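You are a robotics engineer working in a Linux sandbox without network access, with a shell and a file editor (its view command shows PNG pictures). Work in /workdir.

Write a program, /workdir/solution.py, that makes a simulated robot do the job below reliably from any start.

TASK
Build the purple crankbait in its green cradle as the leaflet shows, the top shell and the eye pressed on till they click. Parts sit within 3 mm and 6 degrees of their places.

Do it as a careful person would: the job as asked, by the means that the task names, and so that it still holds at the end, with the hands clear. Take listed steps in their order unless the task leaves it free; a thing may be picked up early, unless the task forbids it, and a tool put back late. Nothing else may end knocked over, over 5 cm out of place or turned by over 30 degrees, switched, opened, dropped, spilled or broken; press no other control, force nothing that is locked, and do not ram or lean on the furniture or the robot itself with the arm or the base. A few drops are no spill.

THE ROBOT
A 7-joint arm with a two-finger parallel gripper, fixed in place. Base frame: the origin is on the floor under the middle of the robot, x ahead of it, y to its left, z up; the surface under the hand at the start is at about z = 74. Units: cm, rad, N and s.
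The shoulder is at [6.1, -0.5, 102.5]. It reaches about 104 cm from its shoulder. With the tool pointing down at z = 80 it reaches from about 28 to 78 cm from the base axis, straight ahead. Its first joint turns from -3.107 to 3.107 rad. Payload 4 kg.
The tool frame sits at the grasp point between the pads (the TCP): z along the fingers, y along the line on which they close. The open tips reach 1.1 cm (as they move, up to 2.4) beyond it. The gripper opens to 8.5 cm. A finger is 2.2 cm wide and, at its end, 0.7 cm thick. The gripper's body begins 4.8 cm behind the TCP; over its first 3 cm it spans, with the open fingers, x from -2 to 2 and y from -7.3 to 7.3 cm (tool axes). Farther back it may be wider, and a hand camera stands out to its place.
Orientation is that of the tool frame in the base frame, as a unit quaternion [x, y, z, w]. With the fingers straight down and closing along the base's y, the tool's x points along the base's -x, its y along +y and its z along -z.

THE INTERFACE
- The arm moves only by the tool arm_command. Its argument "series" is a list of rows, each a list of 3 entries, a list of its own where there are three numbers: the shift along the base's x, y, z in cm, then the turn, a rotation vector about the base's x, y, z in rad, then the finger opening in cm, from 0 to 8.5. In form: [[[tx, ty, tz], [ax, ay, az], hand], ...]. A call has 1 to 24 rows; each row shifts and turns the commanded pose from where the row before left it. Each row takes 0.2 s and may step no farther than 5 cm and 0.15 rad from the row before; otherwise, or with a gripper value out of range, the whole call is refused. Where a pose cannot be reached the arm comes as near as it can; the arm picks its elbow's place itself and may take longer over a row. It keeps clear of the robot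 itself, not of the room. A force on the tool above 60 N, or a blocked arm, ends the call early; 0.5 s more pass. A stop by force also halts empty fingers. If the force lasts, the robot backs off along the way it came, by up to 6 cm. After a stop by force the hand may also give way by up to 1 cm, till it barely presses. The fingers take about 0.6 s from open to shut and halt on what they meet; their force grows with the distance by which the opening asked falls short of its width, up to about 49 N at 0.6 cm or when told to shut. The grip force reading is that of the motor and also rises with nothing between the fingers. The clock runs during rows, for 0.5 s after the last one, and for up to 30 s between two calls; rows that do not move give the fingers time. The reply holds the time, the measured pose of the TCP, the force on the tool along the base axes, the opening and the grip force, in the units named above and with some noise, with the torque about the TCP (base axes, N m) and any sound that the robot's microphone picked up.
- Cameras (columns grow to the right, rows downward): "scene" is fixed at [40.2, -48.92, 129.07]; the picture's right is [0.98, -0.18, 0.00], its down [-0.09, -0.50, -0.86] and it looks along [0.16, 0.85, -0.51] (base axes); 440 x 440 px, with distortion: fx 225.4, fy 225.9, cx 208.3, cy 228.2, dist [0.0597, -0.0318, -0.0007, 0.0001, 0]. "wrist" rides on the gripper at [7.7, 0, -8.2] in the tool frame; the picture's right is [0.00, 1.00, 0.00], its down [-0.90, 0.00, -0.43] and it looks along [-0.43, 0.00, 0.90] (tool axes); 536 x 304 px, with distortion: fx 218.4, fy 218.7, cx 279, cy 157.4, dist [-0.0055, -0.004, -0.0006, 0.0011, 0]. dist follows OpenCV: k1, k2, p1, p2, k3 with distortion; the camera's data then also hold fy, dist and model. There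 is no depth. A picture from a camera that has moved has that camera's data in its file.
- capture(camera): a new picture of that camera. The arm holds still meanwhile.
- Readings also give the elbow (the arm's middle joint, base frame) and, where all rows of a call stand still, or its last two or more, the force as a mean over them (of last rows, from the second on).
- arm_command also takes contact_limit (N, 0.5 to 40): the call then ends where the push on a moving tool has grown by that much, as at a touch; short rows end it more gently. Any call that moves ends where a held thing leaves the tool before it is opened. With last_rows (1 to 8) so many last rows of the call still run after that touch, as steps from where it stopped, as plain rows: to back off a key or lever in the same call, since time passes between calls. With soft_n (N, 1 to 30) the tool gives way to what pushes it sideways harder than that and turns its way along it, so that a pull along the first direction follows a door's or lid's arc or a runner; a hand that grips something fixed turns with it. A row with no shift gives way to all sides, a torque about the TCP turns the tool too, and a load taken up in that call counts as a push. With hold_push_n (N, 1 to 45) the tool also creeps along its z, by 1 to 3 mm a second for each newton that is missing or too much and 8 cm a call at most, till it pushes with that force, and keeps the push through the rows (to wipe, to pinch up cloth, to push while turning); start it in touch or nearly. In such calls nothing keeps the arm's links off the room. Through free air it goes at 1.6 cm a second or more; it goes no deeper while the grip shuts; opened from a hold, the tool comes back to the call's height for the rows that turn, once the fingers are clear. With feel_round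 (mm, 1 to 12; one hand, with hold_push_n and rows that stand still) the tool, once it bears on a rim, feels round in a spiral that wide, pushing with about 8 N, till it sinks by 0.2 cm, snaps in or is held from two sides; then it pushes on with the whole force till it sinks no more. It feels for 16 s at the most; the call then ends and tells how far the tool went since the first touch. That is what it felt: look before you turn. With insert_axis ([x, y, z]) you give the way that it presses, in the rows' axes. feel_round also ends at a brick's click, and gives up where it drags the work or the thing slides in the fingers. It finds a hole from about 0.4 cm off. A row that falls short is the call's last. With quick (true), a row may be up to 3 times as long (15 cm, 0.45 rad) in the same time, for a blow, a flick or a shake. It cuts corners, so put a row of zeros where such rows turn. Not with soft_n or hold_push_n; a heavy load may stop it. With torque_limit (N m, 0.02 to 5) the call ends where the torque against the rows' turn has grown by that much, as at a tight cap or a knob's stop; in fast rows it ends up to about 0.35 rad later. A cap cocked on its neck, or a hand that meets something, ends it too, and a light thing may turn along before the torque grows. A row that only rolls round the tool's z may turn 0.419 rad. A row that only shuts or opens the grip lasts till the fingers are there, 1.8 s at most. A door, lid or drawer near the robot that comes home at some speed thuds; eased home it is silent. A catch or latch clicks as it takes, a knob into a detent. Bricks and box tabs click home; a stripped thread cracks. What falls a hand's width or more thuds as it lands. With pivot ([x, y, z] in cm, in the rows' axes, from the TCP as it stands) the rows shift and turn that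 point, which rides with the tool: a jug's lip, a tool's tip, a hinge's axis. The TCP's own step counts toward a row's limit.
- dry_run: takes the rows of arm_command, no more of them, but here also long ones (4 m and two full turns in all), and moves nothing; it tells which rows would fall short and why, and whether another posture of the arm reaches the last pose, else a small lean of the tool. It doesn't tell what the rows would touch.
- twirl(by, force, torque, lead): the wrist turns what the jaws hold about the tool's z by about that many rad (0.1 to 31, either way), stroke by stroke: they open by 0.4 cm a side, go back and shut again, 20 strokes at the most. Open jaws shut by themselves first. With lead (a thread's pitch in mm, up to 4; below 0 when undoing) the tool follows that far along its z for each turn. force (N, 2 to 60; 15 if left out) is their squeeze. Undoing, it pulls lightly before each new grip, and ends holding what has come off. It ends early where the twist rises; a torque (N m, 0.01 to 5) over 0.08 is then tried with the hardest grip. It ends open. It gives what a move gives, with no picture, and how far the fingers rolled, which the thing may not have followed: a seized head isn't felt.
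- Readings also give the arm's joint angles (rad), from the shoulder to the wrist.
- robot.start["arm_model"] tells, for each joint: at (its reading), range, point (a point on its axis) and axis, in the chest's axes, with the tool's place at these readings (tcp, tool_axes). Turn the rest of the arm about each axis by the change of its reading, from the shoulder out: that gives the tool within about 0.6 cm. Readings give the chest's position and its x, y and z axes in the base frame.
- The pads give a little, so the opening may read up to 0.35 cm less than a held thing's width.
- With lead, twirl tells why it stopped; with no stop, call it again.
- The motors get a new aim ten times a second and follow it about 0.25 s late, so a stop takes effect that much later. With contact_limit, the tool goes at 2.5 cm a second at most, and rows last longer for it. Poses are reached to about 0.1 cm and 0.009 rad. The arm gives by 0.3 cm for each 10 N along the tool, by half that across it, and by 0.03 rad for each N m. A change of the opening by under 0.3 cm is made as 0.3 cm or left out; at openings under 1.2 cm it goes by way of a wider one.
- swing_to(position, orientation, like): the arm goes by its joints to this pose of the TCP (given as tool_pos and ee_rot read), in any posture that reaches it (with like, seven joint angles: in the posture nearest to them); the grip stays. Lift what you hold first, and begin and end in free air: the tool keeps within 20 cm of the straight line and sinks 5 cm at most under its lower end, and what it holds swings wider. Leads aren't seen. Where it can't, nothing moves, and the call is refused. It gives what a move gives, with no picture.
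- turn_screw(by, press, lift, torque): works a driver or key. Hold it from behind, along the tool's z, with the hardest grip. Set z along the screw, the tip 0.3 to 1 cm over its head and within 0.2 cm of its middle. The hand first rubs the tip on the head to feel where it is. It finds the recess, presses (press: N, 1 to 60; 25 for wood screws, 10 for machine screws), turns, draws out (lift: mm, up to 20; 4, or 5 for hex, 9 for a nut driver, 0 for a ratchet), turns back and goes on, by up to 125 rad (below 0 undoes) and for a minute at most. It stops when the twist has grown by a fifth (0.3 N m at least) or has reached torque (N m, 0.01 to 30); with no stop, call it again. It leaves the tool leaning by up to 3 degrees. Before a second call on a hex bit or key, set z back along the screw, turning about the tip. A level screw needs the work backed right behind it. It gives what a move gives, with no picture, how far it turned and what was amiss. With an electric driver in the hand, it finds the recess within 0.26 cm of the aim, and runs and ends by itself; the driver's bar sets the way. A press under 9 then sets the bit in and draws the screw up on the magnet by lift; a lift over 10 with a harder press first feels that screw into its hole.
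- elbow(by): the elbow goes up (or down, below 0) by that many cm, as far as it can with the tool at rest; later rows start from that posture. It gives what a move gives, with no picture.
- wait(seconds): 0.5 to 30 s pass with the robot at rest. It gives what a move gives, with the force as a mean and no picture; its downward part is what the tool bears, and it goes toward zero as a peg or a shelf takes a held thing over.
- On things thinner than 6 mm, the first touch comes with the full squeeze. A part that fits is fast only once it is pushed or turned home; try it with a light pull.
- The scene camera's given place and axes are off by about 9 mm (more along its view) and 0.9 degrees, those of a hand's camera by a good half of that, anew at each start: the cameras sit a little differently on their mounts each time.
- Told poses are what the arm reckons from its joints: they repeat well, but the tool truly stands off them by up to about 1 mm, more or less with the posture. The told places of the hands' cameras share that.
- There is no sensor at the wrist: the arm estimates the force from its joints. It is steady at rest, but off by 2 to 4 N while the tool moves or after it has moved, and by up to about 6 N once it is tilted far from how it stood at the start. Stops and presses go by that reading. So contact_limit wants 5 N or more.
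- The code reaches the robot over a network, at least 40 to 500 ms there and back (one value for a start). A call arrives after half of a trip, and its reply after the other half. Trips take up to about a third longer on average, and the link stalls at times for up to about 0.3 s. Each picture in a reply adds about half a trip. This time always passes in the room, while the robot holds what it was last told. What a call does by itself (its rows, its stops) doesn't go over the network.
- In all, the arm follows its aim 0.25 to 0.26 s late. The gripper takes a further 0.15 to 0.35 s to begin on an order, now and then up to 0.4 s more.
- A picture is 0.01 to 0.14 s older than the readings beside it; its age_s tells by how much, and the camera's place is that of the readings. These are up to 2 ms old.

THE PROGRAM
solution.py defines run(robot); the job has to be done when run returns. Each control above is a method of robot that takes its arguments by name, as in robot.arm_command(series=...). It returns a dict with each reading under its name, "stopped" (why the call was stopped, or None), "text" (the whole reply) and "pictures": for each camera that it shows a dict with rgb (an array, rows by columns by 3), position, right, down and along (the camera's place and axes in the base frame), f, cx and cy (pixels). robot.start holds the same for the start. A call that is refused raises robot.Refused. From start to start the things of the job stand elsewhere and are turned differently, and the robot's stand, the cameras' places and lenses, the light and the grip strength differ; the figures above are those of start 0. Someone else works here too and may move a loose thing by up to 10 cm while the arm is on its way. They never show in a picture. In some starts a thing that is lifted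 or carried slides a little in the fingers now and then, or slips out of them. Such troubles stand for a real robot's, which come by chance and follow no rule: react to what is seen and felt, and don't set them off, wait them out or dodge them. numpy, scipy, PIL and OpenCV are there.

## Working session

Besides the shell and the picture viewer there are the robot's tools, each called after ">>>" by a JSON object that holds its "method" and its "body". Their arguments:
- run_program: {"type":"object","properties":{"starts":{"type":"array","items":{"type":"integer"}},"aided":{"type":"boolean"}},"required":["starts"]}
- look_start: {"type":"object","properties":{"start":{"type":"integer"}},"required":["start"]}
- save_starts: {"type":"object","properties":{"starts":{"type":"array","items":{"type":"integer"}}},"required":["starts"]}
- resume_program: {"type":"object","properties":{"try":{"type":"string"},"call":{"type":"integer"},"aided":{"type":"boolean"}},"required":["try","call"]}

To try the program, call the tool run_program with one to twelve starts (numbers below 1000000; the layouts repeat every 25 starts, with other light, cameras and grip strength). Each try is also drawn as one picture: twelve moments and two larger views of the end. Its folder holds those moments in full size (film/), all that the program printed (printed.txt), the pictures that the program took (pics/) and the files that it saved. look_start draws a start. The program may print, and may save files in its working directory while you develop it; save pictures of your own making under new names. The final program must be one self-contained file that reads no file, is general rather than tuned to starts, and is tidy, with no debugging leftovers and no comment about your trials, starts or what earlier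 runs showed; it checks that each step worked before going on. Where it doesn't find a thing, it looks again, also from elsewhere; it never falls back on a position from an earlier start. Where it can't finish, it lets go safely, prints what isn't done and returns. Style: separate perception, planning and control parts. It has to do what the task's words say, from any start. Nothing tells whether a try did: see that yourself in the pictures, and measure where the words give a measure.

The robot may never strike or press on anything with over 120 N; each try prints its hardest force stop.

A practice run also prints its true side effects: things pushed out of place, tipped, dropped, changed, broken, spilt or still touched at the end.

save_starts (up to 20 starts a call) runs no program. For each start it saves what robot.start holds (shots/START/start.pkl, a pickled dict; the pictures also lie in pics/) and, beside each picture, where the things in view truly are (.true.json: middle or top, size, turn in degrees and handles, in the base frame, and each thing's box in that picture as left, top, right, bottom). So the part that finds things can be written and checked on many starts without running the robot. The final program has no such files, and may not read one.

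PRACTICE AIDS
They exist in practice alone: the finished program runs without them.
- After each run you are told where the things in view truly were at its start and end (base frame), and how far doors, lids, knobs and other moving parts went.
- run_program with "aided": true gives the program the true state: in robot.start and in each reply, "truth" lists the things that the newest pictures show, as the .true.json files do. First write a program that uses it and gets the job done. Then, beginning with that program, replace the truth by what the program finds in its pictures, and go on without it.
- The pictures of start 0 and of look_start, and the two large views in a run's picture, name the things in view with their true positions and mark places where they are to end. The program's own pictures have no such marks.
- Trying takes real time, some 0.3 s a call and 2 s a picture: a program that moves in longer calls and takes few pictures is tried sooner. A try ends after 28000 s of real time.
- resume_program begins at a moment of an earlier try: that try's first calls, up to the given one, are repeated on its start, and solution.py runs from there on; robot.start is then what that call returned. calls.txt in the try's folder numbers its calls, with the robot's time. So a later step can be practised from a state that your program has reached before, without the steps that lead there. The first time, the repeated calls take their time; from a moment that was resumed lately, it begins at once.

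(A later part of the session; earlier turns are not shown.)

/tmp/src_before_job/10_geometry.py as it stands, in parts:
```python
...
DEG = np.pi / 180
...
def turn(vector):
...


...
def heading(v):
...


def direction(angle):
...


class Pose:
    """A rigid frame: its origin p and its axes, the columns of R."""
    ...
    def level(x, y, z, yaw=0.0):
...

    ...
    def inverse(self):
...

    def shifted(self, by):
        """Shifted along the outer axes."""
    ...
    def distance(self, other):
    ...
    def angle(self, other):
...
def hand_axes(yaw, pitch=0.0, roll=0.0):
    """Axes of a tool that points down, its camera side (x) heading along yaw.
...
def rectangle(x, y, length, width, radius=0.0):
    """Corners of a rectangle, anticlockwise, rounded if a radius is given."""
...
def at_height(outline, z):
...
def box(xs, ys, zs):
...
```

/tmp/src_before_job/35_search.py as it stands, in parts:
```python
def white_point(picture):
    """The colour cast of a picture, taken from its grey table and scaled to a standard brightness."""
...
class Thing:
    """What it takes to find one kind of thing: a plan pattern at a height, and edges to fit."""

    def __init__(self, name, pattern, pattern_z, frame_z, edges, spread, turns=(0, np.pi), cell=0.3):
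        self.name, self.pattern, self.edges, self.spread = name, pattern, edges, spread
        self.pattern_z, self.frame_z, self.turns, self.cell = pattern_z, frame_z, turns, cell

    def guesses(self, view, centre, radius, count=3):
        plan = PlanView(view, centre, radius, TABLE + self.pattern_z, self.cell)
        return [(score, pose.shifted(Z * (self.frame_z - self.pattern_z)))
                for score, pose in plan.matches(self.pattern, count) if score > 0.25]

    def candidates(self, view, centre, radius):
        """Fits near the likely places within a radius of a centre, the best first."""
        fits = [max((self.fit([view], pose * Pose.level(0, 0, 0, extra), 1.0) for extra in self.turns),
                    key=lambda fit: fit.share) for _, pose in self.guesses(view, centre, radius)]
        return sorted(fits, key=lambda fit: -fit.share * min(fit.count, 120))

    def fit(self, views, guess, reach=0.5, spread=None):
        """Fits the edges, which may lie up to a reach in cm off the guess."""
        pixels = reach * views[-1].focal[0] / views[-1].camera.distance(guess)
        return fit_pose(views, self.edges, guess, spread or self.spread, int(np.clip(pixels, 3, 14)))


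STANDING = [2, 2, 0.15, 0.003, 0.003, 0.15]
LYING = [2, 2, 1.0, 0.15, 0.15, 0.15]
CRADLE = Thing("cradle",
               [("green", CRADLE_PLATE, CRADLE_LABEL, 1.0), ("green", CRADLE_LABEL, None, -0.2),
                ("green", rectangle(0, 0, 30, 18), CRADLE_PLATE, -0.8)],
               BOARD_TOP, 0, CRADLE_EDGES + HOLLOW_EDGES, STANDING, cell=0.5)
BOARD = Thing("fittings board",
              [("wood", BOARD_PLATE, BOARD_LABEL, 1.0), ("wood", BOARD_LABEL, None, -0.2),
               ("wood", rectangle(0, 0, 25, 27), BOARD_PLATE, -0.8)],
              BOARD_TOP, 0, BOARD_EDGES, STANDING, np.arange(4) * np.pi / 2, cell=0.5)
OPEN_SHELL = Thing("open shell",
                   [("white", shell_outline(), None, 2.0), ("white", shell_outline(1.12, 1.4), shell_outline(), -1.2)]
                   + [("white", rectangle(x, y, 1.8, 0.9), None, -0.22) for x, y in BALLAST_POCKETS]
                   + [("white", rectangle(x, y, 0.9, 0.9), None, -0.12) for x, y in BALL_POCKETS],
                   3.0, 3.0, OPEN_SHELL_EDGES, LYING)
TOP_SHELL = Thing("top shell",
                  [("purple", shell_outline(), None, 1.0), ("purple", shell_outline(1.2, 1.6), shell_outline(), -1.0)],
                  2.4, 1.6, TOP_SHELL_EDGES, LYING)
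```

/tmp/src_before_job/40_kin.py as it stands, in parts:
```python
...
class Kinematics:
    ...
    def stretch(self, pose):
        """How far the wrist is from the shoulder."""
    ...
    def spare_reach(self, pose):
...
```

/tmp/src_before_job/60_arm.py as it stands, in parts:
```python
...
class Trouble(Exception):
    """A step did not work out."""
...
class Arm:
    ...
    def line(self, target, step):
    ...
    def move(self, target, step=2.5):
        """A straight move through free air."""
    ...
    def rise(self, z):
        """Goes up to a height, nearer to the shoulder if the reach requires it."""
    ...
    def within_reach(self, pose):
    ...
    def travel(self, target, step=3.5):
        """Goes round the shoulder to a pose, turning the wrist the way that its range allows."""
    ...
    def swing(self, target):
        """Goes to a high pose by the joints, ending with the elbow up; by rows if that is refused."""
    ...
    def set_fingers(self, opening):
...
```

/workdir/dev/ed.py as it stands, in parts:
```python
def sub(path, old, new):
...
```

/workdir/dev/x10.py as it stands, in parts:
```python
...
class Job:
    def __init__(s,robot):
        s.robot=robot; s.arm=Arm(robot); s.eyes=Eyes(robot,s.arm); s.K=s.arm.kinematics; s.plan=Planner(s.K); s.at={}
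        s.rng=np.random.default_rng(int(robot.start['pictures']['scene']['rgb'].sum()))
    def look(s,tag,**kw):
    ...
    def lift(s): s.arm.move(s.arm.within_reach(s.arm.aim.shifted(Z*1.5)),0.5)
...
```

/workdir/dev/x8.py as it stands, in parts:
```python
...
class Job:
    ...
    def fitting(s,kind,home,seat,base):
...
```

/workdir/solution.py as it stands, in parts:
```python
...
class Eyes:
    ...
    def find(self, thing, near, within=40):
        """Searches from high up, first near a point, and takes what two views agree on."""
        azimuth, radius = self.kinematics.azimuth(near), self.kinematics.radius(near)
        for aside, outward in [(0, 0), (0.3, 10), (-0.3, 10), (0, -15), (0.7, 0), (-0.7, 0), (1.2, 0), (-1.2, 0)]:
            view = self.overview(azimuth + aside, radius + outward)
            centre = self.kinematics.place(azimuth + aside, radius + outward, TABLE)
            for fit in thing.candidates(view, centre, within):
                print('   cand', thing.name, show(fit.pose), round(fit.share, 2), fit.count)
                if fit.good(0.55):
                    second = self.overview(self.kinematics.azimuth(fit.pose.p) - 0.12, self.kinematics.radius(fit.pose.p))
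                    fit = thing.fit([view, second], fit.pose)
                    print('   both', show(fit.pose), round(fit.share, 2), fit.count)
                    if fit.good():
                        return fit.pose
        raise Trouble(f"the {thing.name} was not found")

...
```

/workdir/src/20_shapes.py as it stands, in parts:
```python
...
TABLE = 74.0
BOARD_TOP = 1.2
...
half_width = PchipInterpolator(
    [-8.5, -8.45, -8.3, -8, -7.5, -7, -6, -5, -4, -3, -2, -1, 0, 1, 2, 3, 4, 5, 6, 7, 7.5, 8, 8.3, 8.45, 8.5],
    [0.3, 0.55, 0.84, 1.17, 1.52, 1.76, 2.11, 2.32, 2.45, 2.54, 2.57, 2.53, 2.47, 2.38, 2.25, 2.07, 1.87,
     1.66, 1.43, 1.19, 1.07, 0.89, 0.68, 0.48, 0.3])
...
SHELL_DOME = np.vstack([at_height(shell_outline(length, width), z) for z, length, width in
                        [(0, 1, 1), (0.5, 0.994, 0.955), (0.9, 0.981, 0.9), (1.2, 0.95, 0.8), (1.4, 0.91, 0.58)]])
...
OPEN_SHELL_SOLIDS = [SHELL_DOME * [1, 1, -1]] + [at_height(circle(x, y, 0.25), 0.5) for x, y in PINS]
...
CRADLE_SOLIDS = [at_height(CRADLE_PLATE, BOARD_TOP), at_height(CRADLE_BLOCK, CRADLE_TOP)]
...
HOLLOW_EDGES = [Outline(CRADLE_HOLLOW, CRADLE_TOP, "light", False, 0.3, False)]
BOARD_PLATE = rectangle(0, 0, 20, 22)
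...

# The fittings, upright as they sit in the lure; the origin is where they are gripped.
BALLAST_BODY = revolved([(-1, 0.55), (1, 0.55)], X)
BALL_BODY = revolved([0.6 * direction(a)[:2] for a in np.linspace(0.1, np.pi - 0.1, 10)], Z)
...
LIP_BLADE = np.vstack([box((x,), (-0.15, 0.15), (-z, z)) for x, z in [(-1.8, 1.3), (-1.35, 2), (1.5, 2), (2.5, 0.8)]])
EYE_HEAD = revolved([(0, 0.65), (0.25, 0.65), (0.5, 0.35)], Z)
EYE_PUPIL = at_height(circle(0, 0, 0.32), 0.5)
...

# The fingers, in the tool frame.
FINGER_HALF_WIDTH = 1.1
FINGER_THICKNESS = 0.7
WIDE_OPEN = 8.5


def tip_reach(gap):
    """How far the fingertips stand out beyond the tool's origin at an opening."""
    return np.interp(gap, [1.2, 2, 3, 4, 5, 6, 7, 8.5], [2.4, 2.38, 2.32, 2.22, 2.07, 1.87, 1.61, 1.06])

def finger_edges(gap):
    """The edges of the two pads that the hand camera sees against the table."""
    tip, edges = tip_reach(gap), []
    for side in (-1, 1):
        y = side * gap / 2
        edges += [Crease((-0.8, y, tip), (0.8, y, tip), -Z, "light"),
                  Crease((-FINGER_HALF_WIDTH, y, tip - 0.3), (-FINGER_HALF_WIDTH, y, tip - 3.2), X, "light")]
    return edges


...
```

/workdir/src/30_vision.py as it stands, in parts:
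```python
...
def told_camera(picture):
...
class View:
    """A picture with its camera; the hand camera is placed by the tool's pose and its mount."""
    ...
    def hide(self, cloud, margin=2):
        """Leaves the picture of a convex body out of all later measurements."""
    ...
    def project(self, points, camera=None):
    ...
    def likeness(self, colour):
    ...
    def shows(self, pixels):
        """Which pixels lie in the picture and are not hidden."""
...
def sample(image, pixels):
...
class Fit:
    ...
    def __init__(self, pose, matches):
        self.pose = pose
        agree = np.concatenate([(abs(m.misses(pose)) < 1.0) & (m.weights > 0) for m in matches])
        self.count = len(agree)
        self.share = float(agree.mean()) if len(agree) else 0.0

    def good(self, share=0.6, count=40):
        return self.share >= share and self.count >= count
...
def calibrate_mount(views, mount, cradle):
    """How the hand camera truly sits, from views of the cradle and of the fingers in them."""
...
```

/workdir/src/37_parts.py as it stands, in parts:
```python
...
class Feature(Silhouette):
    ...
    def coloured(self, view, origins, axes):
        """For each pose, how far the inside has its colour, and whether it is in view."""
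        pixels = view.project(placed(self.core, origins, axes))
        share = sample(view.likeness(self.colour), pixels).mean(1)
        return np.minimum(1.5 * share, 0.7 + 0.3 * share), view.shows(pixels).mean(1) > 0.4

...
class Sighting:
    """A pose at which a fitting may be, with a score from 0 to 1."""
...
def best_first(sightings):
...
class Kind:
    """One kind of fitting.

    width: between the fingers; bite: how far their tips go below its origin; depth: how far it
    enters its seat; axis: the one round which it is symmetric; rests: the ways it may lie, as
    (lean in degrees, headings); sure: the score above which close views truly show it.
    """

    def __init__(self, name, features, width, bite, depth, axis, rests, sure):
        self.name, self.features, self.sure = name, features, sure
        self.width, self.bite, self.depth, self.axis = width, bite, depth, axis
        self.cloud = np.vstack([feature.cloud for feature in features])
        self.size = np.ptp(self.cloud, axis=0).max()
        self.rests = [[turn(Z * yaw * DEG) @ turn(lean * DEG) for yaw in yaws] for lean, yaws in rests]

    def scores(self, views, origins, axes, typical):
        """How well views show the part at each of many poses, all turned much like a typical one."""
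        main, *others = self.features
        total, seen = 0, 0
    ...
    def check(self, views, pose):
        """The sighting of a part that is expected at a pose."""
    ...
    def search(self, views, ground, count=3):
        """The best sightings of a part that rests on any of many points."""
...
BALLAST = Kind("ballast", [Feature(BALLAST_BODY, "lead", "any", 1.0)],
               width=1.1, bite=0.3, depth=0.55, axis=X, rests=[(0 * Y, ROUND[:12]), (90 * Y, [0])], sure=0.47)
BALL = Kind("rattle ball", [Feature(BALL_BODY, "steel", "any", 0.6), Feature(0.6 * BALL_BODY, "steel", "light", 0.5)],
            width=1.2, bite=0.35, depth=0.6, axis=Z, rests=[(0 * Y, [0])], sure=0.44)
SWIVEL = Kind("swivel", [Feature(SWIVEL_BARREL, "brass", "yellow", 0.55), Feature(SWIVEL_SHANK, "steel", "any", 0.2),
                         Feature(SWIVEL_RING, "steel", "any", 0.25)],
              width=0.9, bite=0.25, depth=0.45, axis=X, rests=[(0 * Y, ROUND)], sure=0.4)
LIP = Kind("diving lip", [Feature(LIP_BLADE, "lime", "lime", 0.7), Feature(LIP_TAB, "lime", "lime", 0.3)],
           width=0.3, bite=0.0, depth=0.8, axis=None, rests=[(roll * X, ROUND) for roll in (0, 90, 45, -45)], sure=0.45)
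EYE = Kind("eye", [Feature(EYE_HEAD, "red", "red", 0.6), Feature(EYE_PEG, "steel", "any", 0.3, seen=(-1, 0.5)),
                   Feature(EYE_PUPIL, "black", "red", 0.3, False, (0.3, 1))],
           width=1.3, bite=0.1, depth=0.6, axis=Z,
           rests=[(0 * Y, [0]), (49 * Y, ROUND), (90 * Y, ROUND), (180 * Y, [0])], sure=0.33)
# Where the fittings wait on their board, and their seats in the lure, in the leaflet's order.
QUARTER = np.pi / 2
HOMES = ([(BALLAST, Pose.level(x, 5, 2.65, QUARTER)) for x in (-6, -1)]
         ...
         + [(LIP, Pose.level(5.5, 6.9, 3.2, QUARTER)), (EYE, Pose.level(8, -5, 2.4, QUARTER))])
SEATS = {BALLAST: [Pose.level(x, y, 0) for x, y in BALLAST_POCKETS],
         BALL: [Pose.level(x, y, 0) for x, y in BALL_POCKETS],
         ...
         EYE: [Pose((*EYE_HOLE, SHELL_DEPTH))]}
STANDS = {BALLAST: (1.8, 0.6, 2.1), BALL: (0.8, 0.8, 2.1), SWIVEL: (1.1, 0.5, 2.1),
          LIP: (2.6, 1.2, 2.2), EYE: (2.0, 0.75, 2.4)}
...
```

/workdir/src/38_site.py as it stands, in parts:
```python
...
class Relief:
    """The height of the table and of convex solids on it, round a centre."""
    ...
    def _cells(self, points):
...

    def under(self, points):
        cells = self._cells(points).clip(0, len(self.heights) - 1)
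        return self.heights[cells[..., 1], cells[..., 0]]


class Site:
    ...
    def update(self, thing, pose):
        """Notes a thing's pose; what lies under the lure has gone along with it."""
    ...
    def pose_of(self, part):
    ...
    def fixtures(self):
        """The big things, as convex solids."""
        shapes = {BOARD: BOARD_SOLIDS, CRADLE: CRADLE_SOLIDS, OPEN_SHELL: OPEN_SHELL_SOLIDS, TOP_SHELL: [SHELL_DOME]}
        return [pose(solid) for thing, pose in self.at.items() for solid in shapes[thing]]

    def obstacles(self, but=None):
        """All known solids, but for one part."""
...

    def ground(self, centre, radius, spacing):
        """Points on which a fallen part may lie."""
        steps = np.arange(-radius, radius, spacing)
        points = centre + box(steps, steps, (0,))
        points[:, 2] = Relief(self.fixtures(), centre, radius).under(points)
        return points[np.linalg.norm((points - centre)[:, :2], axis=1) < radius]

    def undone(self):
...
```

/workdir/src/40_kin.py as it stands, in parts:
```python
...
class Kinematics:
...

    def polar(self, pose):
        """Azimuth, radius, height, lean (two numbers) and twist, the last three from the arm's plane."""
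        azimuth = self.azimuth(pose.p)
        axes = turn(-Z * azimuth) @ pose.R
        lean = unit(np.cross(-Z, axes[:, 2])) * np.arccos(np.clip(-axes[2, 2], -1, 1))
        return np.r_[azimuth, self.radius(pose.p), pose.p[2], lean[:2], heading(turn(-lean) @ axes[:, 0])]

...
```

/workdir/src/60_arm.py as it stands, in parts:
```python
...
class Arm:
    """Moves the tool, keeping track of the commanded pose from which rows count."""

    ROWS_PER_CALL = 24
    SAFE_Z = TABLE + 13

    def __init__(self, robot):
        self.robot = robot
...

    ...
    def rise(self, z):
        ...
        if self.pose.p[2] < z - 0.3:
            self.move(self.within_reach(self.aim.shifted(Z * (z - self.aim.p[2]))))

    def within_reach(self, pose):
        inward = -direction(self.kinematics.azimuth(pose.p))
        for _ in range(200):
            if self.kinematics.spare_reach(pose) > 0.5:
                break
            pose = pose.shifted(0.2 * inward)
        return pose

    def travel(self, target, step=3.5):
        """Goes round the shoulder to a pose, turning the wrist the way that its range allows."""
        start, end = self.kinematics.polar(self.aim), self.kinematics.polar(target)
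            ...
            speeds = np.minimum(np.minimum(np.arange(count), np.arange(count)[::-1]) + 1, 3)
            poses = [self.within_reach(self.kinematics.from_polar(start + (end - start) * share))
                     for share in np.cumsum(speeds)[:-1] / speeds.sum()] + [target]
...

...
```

View /tmp/v/a.png

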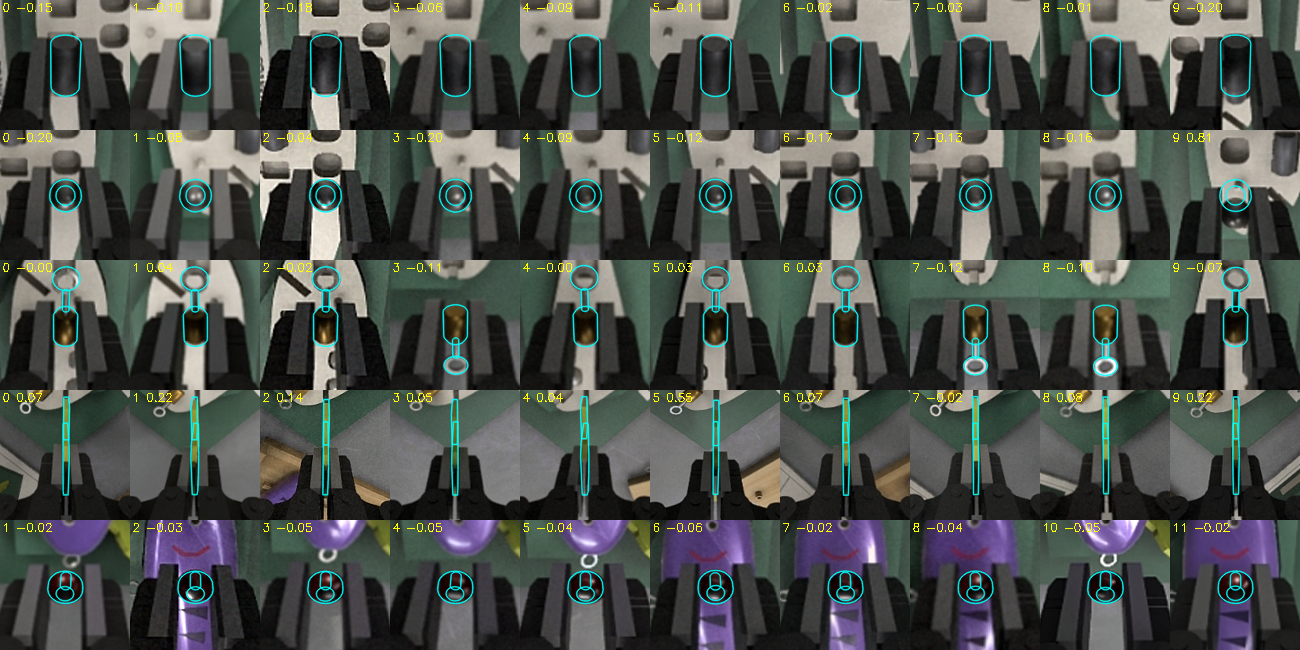

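```bash
cd /workdir; python - <<'EOF'
exec(open('/workdir/dev/ed.py').read())
sub('src/37_parts.py','''view.shows(pixels).mean(1) > 0.4''','''view.shows(pixels).mean(1) > 0.7''')
sub('src/37_parts.py','''    width: between the fingers; bite: how far their tips go below its origin; depth: how far it
    enters its seat; axis: the one round which it is symmetric; rests: the ways it may lie, as
    (lean in degrees, headings); sure: the score above which close views truly show it.
    """

    def __init__(self, name, features, width, bite, depth, axis, rests, sure):
        self.name, self.features, self.sure = name, features, sure
''','''    width: between the fingers; waist: the height at which they hold it; bite: how far their tips
    go beyond that; depth: how far it enters its seat; axis: the one round which it is symmetric;
    rests: the ways it may lie, as (lean, headings) in degrees; sure: the score above which close
    views truly show it.
    """

    def __init__(self, name, features, width, bite, depth, axis, rests, sure, waist=0.0):
        self.name, self.features, self.sure, self.waist = name, features, sure, waist
''')
sub('src/37_parts.py','width=1.3, bite=0.1,','width=1.3, waist=0.12, bite=0.22,')
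EOF
cat > src/45_plan.py <<'EOF'


def grip_pose(tips, width, yaw=0.0, pitch=0.0, roll=0.0):
    """The tool's pose in a thing's frame, the lowest corner of its fingertips level with a point."""
    axes = hand_axes(yaw, pitch, roll)
    sag = FINGER_HALF_WIDTH * abs(axes[2, 0]) + width / 2 * abs(axes[2, 1])
    return Pose(tips + sag * Z - tip_reach(width) * axes[:, 2], axes)


def lowest_tip(tool, gap):
    return tool(box((-FINGER_HALF_WIDTH, FINGER_HALF_WIDTH), (0,), (tip_reach(gap),)))[:, 2].min()


def pitch_of(axes):
    return np.arctan2(axes[2, 0], -axes[2, 2])


class Grip:
    """A way to take a thing.

    tool: the tool's pose in the thing's frame; span: the room that the fingers need; hold: the
    thing's pose in the tool frame once it is gripped; goal: the pose to which it is brought.
    """

    def __init__(self, cost, tool, width, span, hold=None, goal=None):
        self.cost, self.tool, self.width, self.span, self.goal = cost, tool, width, span, goal
        self.hold = hold or tool.inverse()


def cheapest(grips):
    return min(grips, key=lambda grip: grip.cost, default=None)


class Planner:
    """Chooses grips, places and stances that the arm reaches and in which the hand is clear."""

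    SPARE_REACH = 0.8
    LEAST_STRETCH = 33
    HOVER = 3.5
    # Fingertip heights in a shell's frame: for seating it, for just moving it, and the highest that holds.
    SHELL_TIPS = {OPEN_SHELL: (-0.6, -1.0, -0.1), TOP_SHELL: (0.0, -0.4, 0.5)}

    def __init__(self, kinematics, site):
        self.kinematics, self.site = kinematics, site

    def reaches(self, tool):
        spare = min(self.kinematics.spare_reach(tool.shifted(z * Z)) for z in (0, self.HOVER))
        return spare > self.SPARE_REACH and self.kinematics.stretch(tool) > self.LEAST_STRETCH

    def strain(self, tool):
        return (abs(self.kinematics.twist(tool)) / np.pi) ** 3 if self.reaches(tool) else np.inf

    def stand_off(self, tool, back=2.0, up=3.5):
        """A stance from which the hand camera sees what lies at a tool pose."""
        return self.kinematics.within_reach(tool.shifted(Z * up - back * direction(tool.yaw)))

    def tips_on(self, pose, current):
        """The tool's pose with its shut fingertips on a point, turned as little as may be."""
        options = [pose * grip_pose(np.zeros(3), 0, yaw) for yaw in (0, np.pi)]
        twist = self.kinematics.twist(current)
        return min(options, key=lambda tool: abs(self.kinematics.twist(tool) - twist))

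    def shell_grips(self, shell, seat):
        """Grips at several places along a shell, the best first; with a seat, upright ones that reach it."""
        pose, tip_z = self.site.at[shell], self.SHELL_TIPS[shell][seat is None]
        neighbour = self.site.at.get(TOP_SHELL if shell is OPEN_SHELL else OPEN_SHELL)
        if seat is None:
            leans = box(range(-35, 36, 7), range(-25, 51, 5), range(-6, 7, 3))
        else:
            leans = box((0,), range(-6, 7, 2), (0,))
        best = []
        for x in (-2.8, -1.8, -3.8, -0.6, -4.8, 0.6):
            width, options = 2 * half_width(np.clip(-2.2, x - 1, x + 1)), []
            for skew, pitch, roll in leans * DEG:
                span = width / np.cos(skew) + 2 * FINGER_HALF_WIDTH * abs(np.tan(skew))
                for yaw in (skew, skew + np.pi):
                    tool = grip_pose(np.array([x, 0, tip_z]), width, yaw, pitch, roll)
                    cost = self.strain(pose * tool) + (0 if seat is None else self.strain(seat * tool))
                    if np.isfinite(cost):
                        cost += 0.3 * (x + 2.6) ** 2 + 5 * pitch ** 2 + abs(pitch) + 15 * skew ** 2 + 200 * roll ** 2
                        cost += 10 * self._fingers_over(neighbour.inverse() * pose * tool, span)
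                        options.append(Grip(cost, tool, width, span))
            best += [cheapest(options)] if options else []
        return sorted(best, key=lambda grip: grip.cost)

    @staticmethod
    def _fingers_over(tool, span):
        """Whether open fingers, at a pose in a shell's frame, stand over that shell."""
        sides = np.outer((-1, 1), (span / 2 + 0.3, span / 2 + 1.2)).ravel()
        xs, ys, _ = tool(box((-FINGER_HALF_WIDTH, 0, FINGER_HALF_WIDTH), sides, (tip_reach(span),))).T
        return np.any((abs(xs) < 8.6) & (abs(ys) < half_width(xs.clip(-8.3, 8.3)) + 0.1))

    def seating_grip(self, part, seat):
        """The best grip with which a fitting can be put into a seat, or None."""
        kind, lure = part.kind, self.site.at[self.site.lure]
        goals = [seat] if kind in (SWIVEL, LIP) else [seat, seat * Pose.level(0, 0, 0, np.pi)]
        best = None
        for grip in self._pinches(part, Pose(Z * kind.waist), kind.width):
            if best is not None and grip.cost > best.cost:
                break
            tool = grip.hold.inverse()
            pitch, entered = pitch_of(tool.R), kind.depth + lowest_tip(tool, kind.width)
            if not -26 * DEG < pitch < 46 * DEG or entered < 0.08:
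                continue
            cost = grip.cost + 5 * abs(pitch) + 25 * max(0, min(0.4, 0.4 * kind.depth) - entered)
            cost += 3 * (kind is LIP and tool.R[0, 0] > 0)
            for goal in goals:
                total = cost + self.strain(lure * goal * tool)
                if total < (np.inf if best is None else best.cost):
                    best = Grip(total, grip.tool, grip.width, grip.span, grip.hold, goal)
        return best

    def turning_grip(self, part):
        """The grip, or None, with which a fitting can be set down most nearly upright; its goal is that turn."""
        kind = part.kind
        pinch, width = (LIP_ENDS, LIP_LENGTH) if kind is LIP else (Pose(Z * kind.waist), kind.width)
        pitches = np.arange(-40, 60.1, 0.5) * DEG
        hands = np.array([hand_axes(0, pitch) for pitch in pitches])
        grips = self._pinches(part, pinch, width)
        for grip in grips:
            costs = 30 * np.arccos((hands @ grip.hold.R)[:, 2, 2].clip(-1, 1)) + 6 * (pitches - 10 * DEG) ** 2
            grip.cost, grip.goal = grip.cost + costs.min(), Pose(R=hands[costs.argmin()] @ grip.hold.R)
        return cheapest(grips)

    def _pinches(self, part, pinch, width):
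        """All clear grips, the best first, that close along y of a frame which is fixed to a fitting."""
        kind, pose = part.kind, self.site.pose_of(part)
        solids = self.site.obstacles(but=part)
        reliefs = [Relief(solids, pose.p, 20).grown(by) for by in (0, 0.2, 0.6)]
        offsets, bites, spans = box(np.arange(-0.75, 0.8, 0.25), kind.bite - np.arange(3) * 0.1,
                                    (width + 1.3, width + 0.7)).T
        if pinch is LIP_ENDS:
            bites = bites + 0.2
        shifts = np.c_[offsets, np.zeros(len(bites)), bites - tip_reach(width)]
        fingers = np.array([fingertip_sweep(width, span) for span in spans]) + shifts[:, None]
        drawbacks = 2.5 * offsets ** 2 + 12 * (bites.max() - bites) + (spans.max() - spans)
        grips = []
        for alike in kind.alike(pose) if part.astray else [pose]:
            centre = alike(pinch.p)
            for axes in self._hands_along(alike.R @ pinch.R[:, 1]):
                middle = Pose(centre - tip_reach(width) * axes[:, 2], axes)
                cost = self.strain(middle) + 5 * abs(pitch_of(axes)) + 5 * abs(axes[2, 1])
                if not np.isfinite(cost) or reliefs[2].clearance(middle(HAND_BODY)) < 0.8:
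                    continue
                cost += 6 * sum(middle.angle(tool) < 0.45 and middle.distance(tool) < 2 for tool in part.failed_grips)
                cost += 8 * (part.astray is not None and self.site.overhangs_leaflet(centre, middle(HAND_BODY)))
                room, wide_room = (relief.clearance(centre + fingers @ axes.T) for relief in reliefs[:2])
                costs = cost + drawbacks + 10 * np.maximum(0, 0.1 - room) + 2 * (wide_room < room.clip(None, 0) - 0.05)
                for k in np.flatnonzero(room > -0.1):
                    tool = Pose(centre + axes @ shifts[k], axes)
                    grips.append(Grip(costs[k], pose.inverse() * tool, width, spans[k], tool.inverse() * alike))
        return sorted(grips, key=lambda grip: grip.cost)

    @staticmethod
    def _hands_along(line):
        """Tool axes that close along a line, if that is level enough."""
        if abs(line[2]) > 0.42:
            return []
        return [hand_axes(heading(side) + np.pi / 2, pitch * DEG, -np.arcsin(side[2]))
                for side in (line, -line) for pitch in range(-40, 61, 4)]

    def bare_spot(self, view, near, tool):
        """A level pose on the table, seen to be bare, at which a tool pose in its frame is easily reached."""
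        azimuth, relief = self.kinematics.azimuth(near.p), Relief(self.site.obstacles(), near.p, 70, 0.2).grown(1.5)
        patch = box(np.arange(-10.5, 10.6, 0.5), np.arange(-5.5, 5.6, 0.5), (0,))

        def cost(spot):
            pixels = view.project(spot(patch))[None]
            bare = view.shows(pixels) & (sample(view.likeness("table"), pixels) > 0.5)
            bare &= relief.under(spot(patch)) <= TABLE
            there = spot * tool
            return self.strain(there) + 0.3 * there.angle(near) + 0.02 * there.distance(near) + 100 * (1 - bare.mean())

        return min((Pose.level(*self.kinematics.place(azimuth + aside, radius, TABLE), azimuth + yaw * DEG)
                    for aside, radius, yaw in box(np.arange(-0.4, 0.41, 0.1), range(38, 66, 4), range(0, 360, 30))),
                   key=cost)
EOF
cat > src/65_eyes.py <<'EOF'


class Eyes:
    """Takes the hand camera to where it sees things, and notes in the site where they are."""

    # Places to look at, from a first guess: the turn round the shoulder and the way outward.
    SWEEP = [(0, 0), (0.3, 10), (-0.3, 10), (0, -15), (0.7, 0), (-0.7, 0), (1.2, 0), (-1.2, 0)]

    def __init__(self, robot, arm, site):
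        self.robot, self.arm, self.site, self.kinematics = robot, arm, site, arm.kinematics
        self.mount = self.white = None

    def look(self):
        picture = self.robot.capture(camera="wrist")["pictures"]["wrist"]
        if self.mount is None:
            self.mount, self.white = self.arm.pose.inverse() * told_camera(picture), white_point(picture)
        return View(picture, self.white, self.arm.pose, self.mount, self.arm.gap)

    def beside(self, point, aside, outward=0.0):
        """The place on the table that is turned round the shoulder and moved outward from a point."""
        return self.kinematics.place(self.kinematics.azimuth(point) + aside,
                                     self.kinematics.radius(point) + outward, TABLE)

    def overview(self, point, height=27):
        """A view of the table round a point, from high up."""
        azimuth, radius = self.kinematics.azimuth(point), self.kinematics.radius(point)
        place = self.kinematics.place(azimuth, np.clip(radius - height / 3, 40, 64), TABLE + height)
        self.arm.go(Pose(place, hand_axes(azimuth, np.interp(radius, [35, 52], [5, 33]) * DEG)))
        return self.look()

    def close_views(self, point):
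        """Views of a point from three sides; where there is no room for that, from three places in front."""
        azimuth, radius = self.kinematics.azimuth(point), self.kinematics.radius(point)
        over = self.kinematics.place(azimuth, max(radius, 33), max(TABLE + 8.8, point[2] + 5.5))
        poses = [Pose(over, hand_axes(azimuth + twist)) for twist in (-2, 0, 2)]
        if self.site.by_leaflet(point) or self.kinematics.spare_reach(poses[0]) < -2:
            side = direction(azimuth + np.pi / 2)
            poses = [Pose(over - 6 * direction(azimuth) + 7 * k * side, hand_axes(azimuth, 35 * DEG)) for k in (-1, 0, 1)]
        views = []
        for pose in poses[::-1] if self.arm.joints[6] > 0 else poses:
            pose = self.kinematics.within_reach(pose)
            if views:
                self.arm.travel(pose)
            else:
                self.arm.go(pose)
            views.append(self.look())
        return views

    def calibrate(self):
        """Finds the cradle, and measures on it how the hand camera sits."""
        picture = self.robot.start["pictures"]["scene"]
        guesses = CRADLE.guesses(View(picture, white_point(picture)), self.kinematics.place(0, 30, TABLE), 80)
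        self.find(CRADLE, guesses[0][1].p if guesses else self.beside(self.arm.pose.p, 0, 20))
        cradle = self.site.at[CRADLE]
        azimuth = self.kinematics.azimuth(cradle.p)
        over = self.kinematics.place(azimuth, self.kinematics.radius(cradle.p) - 2, self.arm.SAFE_Z)
        side, views = direction(azimuth + np.pi / 2), [self.look()]
        for shift, twist, pitch in [(-11, 0, 25), (11, 0, 25), (0, 0, 0), (0, 120, 0), (0, -120, 0)]:
            self.arm.go(Pose(over + shift * side, hand_axes(azimuth + twist * DEG, pitch * DEG)))
            views.append(self.look())
        mount, fit = calibrate_mount(views, self.mount, cradle)
        if not fit.good():
            raise Trouble("the views of the cradle do not agree")
        self.mount = mount
        self.site.update(CRADLE, fit.pose)

    def find(self, thing, near):
        """Searches from high up, first near a point, and takes what two views agree on."""
        known = self.site.at.get(thing)
        for aside, outward in self.SWEEP:
            centre = self.beside(near, aside, outward)
            view = self.overview(centre)
            fits = [thing.fit([view], known)] if known else []
            if not fits or not fits[0].good(0.7):
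                fits += thing.candidates(view, centre, thing.search_radius)
            for fit in sorted(fits, key=lambda fit: -fit.merit):
                if fit.good(thing.least_share - 0.05):
                    views = [view, self.overview(self.beside(fit.pose.p, -0.12))]
                    fit = thing.fit(views, fit.pose)
                    if fit.good(thing.least_share) and (thing is not BOARD or self._bears_fittings(views, fit.pose)):
                        return self.site.update(thing, fit.pose)
        raise Trouble(f"the {thing.name} was not found")

    def _bears_fittings(self, views, pose):
        """Tells the fittings board from other boards: it is near its last place, or the fittings are on it."""
        known = self.site.at.get(BOARD)
        if known and known.distance(pose) < 15 and known.angle(pose) < 0.75:
            return True
        return np.median([part.kind.check(views, pose * part.home).score for part in self.site.parts[-5:]]) > 0.12

    def track(self, thing, view, spread=None):
        """Measures a thing anew in a close view. False if it is not where it was."""
        fit = thing.fit([view], self.site.at[thing], 0.6, spread)
        if fit.good(thing.least_share, 25):
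            self.site.update(thing, fit.pose)
        return fit.good(thing.least_share, 25)

    def held_shell(self, shell, view, guesses, spread=IN_FINGERS):
        """A held shell's pose in the tool frame. The shell is then hidden in the view."""
        fit = max((shell.fit([view], view.tool * guess, 0.7, spread) for guess in guesses), key=lambda fit: fit.share)
        if not fit.good(0.45, 25):
            raise Trouble(f"the {shell.name} is not seen in the fingers")
        view.hide(fit.pose(shell.solids[0]))
        return view.tool.inverse() * fit.pose

    def find_part(self, part):
        """Searches for a fitting that has gone astray, in ever wider circles."""
        last, doubtful = part.astray.p, []
        for place in self._likely_places(part, last, doubtful):
            sighting = self._examine(part, place)
            if sighting.score > part.kind.sure:
                break
            doubtful.append(sighting)
        else:
            sighting = best_first(doubtful)[0]
            if sighting.score < 0.6 * part.kind.sure:
                raise Trouble(f"a {part.kind.name} was not found")
        part.astray = sighting.pose

    def _likely_places(self, part, last, examined):
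        yield last
        for aside, outward in [(0, 0), (0, -22), (0.4, 0), (-0.4, 0), (0, 20), (0.55, -22), (-0.55, -22),
                               (0.8, 0), (-0.8, 0), (0.35, 20), (-0.35, 20), (1.1, -22), (-1.1, -22),
                               (0.7, 20), (-0.7, 20), (1.2, 0), (-1.2, 0)]:
            centre = self.beside(last, aside, outward)
            views = [self.overview(self.beside(centre, side), 20) for side in (-0.13, 0.13)]
            looks = 0
            for sighting in part.kind.search(views, self.site.ground(part, centre, 19, 0.3)):
                new = all(sighting.pose.distance(other.pose) > 1.5 for other in examined)
                if new and sighting.score > 0.45 * part.kind.sure and looks < 3:
                    looks += 1
                    examined.append(Sighting(0, sighting.pose))
                    yield sighting.pose.p

    def _examine(self, part, place):
        """The best sighting of a fitting in close views of a place."""
        ground = self.site.ground(part, place, 3.5, 0.2)
        views = self.close_views(np.r_[place[:2], ground[:, 2].max()])
        return best_first(part.kind.search(views, ground) + [Sighting(0, Pose(place))])[0]
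EOF
python - <<'EOF'
exec(open('/workdir/dev/ed.py').read())
sub('src/20_shapes.py','''EYE_HEAD = ''','''LIP_ENDS, LIP_LENGTH = Pose.level(-0.7, 0, 0, np.pi / 2), 6.4
EYE_HEAD = ''')
sub('src/20_shapes.py','''WIDE_OPEN = 8.5
''','''WIDE_OPEN = 8.5
HAND_BODY = np.vstack([box((-1.5, 0, 1.5), np.linspace(-5, 5, 11), (-1.5,)),
                       box((-2, 0, 2), np.linspace(-7.3, 7.3, 15), (-3.2, -4.8)),
                       box((6, 7.2, 8.4, 9.6), np.linspace(-4.5, 4.5, 10), (-7.3,))])
''')
sub('src/20_shapes.py','''def finger_edges(gap):''','''def fingertip_sweep(width, opening):
    """Points over which the fingertips pass as they shut from an opening on a width."""
    ys = np.linspace(width / 2 + 0.05, opening / 2 + FINGER_THICKNESS + 0.05, 7)
    return box(np.linspace(-FINGER_HALF_WIDTH, FINGER_HALF_WIDTH, 9), np.r_[ys, -ys], (tip_reach(width),))


def finger_edges(gap):''')
sub('src/20_shapes.py','# The fingers, in the tool frame.','# The hand, in the tool frame.')
sub('src/30_vision.py','''if len(agree) else 0.0
''','''if len(agree) else 0.0
        self.merit = self.share * min(self.count, 120)
''')
sub('src/35_search.py','''    """What it takes to find one kind of thing: a plan pattern at a height, and edges to fit."""

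    def __init__(self, name, pattern, pattern_z, frame_z, edges, spread, turns=(0, np.pi), cell=0.3):
        self.name, self.pattern, self.edges, self.spread = name, pattern, edges, spread
        self.pattern_z, self.frame_z, self.turns, self.cell = pattern_z, frame_z, turns, cell
''','''    """One of the big things, and what it takes to find it: a plan pattern at a height, and edges to fit."""

    def __init__(self, name, pattern, pattern_z, frame_z, edges, solids, spread,
                 turns=(0, np.pi), cell=0.3, search_radius=40, least_share=0.6):
        self.name, self.pattern, self.edges, self.solids, self.spread = name, pattern, edges, solids, spread
        self.pattern_z, self.frame_z, self.turns, self.cell = pattern_z, frame_z, turns, cell
        self.search_radius, self.least_share = search_radius, least_share
''')
sub('src/35_search.py','''        """Fits near the likely places within a radius of a centre, the best first."""
        fits = [max((self.fit([view], pose * Pose.level(0, 0, 0, extra), 1.0) for extra in self.turns),
                    key=lambda fit: fit.share) for _, pose in self.guesses(view, centre, radius)]
        return sorted(fits, key=lambda fit: -fit.share * min(fit.count, 120))
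''','''        """Fits at the likely places within a radius of a centre."""
        return [max((self.fit([view], pose * Pose.level(0, 0, 0, extra), 1.0) for extra in self.turns),
                    key=lambda fit: fit.share) for _, pose in self.guesses(view, centre, radius)]
''')
sub('src/35_search.py','''STANDING = [2, 2, 0.15, 0.003, 0.003, 0.15]
LYING = [2, 2, 1.0, 0.15, 0.15, 0.15]
''','''# How far a thing may be from a guess, along and about its own axes.
SETTLED = [1, 1, 0.04, 0.002, 0.002, 0.1]
STANDING = [2, 2, 0.15, 0.003, 0.003, 0.15]
LYING = [2, 2, 1.0, 0.15, 0.15, 0.15]
JUST_GRIPPED = [0.5, 0.3, 0.4, 0.1, 0.1, 0.15]
IN_FINGERS = [0.5, 0.2, 0.3, 0.03, 0.1, 0.1]

''')
sub('src/35_search.py','CRADLE_EDGES + HOLLOW_EDGES, STANDING, cell=0.5)','CRADLE_EDGES + HOLLOW_EDGES, CRADLE_SOLIDS, STANDING,\n               cell=0.5, search_radius=30, least_share=0.45)')
sub('src/35_search.py','BOARD_EDGES, STANDING, np.arange(4) * np.pi / 2, cell=0.5)','BOARD_EDGES, BOARD_SOLIDS, STANDING, np.arange(4) * np.pi / 2, cell=0.5, search_radius=30)')
sub('src/35_search.py','OPEN_SHELL_EDGES, LYING)','OPEN_SHELL_EDGES, OPEN_SHELL_SOLIDS, LYING)')
sub('src/35_search.py','TOP_SHELL_EDGES, LYING)','TOP_SHELL_EDGES, [SHELL_DOME], LYING)')
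s=open('/workdir/src/37_parts.py').read(); s=s[:s.index('STANDS = {')]
s=s[:s.index('QUARTER = ')]+'''HOMES = [(kind, Pose.level(*place, np.pi / 2)) for kind, places in
         [(BALLAST, BALLAST_HOMES), (BALL, BALL_HOMES), (SWIVEL, SWIVEL_HOMES), (LIP, LIP_HOMES), (EYE, EYE_HOMES)]
         for place in places]
'''+s[s.index('SEATS = {'):]
open('/workdir/src/37_parts.py','w').write(s)
sub('src/20_shapes.py','''
# The fittings, upright''','''BALLAST_HOMES = [(x, 5, 2.65) for x in (-6, -1)]
BALL_HOMES = [(x, -7.2, 2.5) for x in (-6, -1, 4)]
SWIVEL_HOMES = [(x, -2.6, 2.55) for x in (-6, -1, 4)]
LIP_HOMES, EYE_HOMES = [(5.5, 6.9, 3.2)], [(8, -5, 2.4)]
BOARD_SOLIDS = [at_height(BOARD_PLATE, BOARD_TOP)] + [
    at_height(rectangle(x, y, *size), top) for homes, size, top in
    [(BALLAST_HOMES, (0.6, 1.8), 2.1), (BALL_HOMES, (0.8, 0.8), 1.95), (SWIVEL_HOMES, (0.5, 1.1), 2.1),
     (LIP_HOMES, (1.2, 2.6), 2.1), (EYE_HOMES, (0.75, 2.0), 2.4)] for x, y, _ in homes]

# The fittings, upright''')
sub('src/38_site.py','''        shapes = {BOARD: BOARD_SOLIDS, CRADLE: CRADLE_SOLIDS, OPEN_SHELL: OPEN_SHELL_SOLIDS, TOP_SHELL: [SHELL_DOME]}
        return [pose(solid) for thing, pose in self.at.items() for solid in shapes[thing]]''','''        return [pose(solid) for thing, pose in self.at.items() for solid in thing.solids]''')
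sub('src/38_site.py','''    def ground(self, centre, radius, spacing):
        """Points on which a fallen part may lie."""
        steps = np.arange(-radius, radius, spacing)
        points = centre + box(steps, steps, (0,))
        points[:, 2] = Relief(self.fixtures(), centre, radius).under(points)
        return points[np.linalg.norm((points - centre)[:, :2], axis=1) < radius]
''','''    def ground(self, part, centre, radius, spacing):
        """Points round a centre on which a fallen part may lie; those of its fellows are left out."""
        steps = np.arange(-radius, radius, spacing)
        points = centre + box(steps, steps, (0,))
        points[:, 2] = Relief(self.fixtures(), centre, radius).under(points)
        for other in self.parts:
            if other is not part and other.kind is part.kind:
                points = points[np.linalg.norm((points - self.pose_of(other).p)[:, :2], axis=1) > 1.0]
        return points[np.linalg.norm((points - centre)[:, :2], axis=1) < radius]

    def by_leaflet(self, point):
        """Whether a point is behind the cradle, where the leaflet leans."""
        cradle = self.at[CRADLE].p
        behind, aside, _ = Pose.level(*cradle, heading(cradle)).inverse()(point)
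        return behind > 8 - 0.3 * max(0, abs(aside) - 12) and abs(aside) < 38

    def overhangs_leaflet(self, point, body):
        """Whether a body that works at a point might meet the leaflet, if that stood right behind it."""
        outward = (body - point) @ direction(heading(self.at[CRADLE].p))
        return self.by_leaflet(point) and np.any(outward > 0.5 * (body[:, 2] - TABLE))
''')
sub('src/38_site.py','''    def under(self, points):
        cells = self._cells(points).clip(0, len(self.heights) - 1)
        return self.heights[cells[..., 1], cells[..., 0]]
''','''    def grown(self, by):
        """Makes all solids wider, and returns the relief."""
        size = 2 * int(round(by / self.cell)) + 1
        self.heights = cv2.dilate(self.heights, cv2.getStructuringElement(cv2.MORPH_ELLIPSE, (size, size)))
        return self

    def under(self, points):
        cells = self._cells(points).clip(0, len(self.heights) - 1)
        return self.heights[cells[..., 1], cells[..., 0]]

    def clearance(self, points):
        """How far the lowest of some points is above the relief."""
        return (points[..., 2] - self.under(points)).min(-1)
''')
sub('src/40_kin.py','''    def polar(self, pose):''','''    def within_reach(self, pose):
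        """A pose, drawn toward the shoulder as far as the arm's reach requires."""
        inward = -direction(self.azimuth(pose.p))
        for _ in range(300):
            if self.spare_reach(pose) > 0.5:
                break
            pose = pose.shifted(0.2 * inward)
        return pose

    def polar(self, pose):''')
sub('src/60_arm.py','''    def within_reach(self, pose):
        inward = -direction(self.kinematics.azimuth(pose.p))
        for _ in range(200):
            if self.kinematics.spare_reach(pose) > 0.5:
                break
            pose = pose.shifted(0.2 * inward)
        return pose
''','''    def lift(self, by, step=2.5):
        self.move(self.kinematics.within_reach(self.aim.shifted(Z * by)), step)

    def go(self, target, opening=WIDE_OPEN):
        """Goes over the things to a pose: low and gently with a part in the fingers, else by the joints."""
        holding = self.held_width is not None
        z = self.CARRY_Z if holding else self.SAFE_Z
        target, above = (self.kinematics.within_reach(target.shifted(Z * up)) for up in (0, max(0, z - target.p[2])))
        self.rise(z)
        if holding:
            self.travel(above, 2.0)
        else:
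            self.swing(above)
            self.opening = min(opening, WIDE_OPEN)
        if above.distance(target) > 0.1:
            self.move(target)
        if not holding and abs(self.gap - self.opening) > 0.35:
            self.set_fingers(self.opening)
''')
sub('src/60_arm.py','self.move(self.within_reach(self.aim.shifted(Z * (z - self.aim.p[2]))))','self.lift(z - self.aim.p[2])')
sub('src/60_arm.py','[self.within_reach(self.kinematics.from_polar','[self.kinematics.within_reach(self.kinematics.from_polar')
sub('src/60_arm.py','''    SAFE_Z = TABLE + 13
''','''    SAFE_Z = TABLE + 13
    CARRY_Z = TABLE + 9.5
''')
EOF
python -c "exec(open('/workdir/dev/dv.py').read())"
```

```text
(no output)
```

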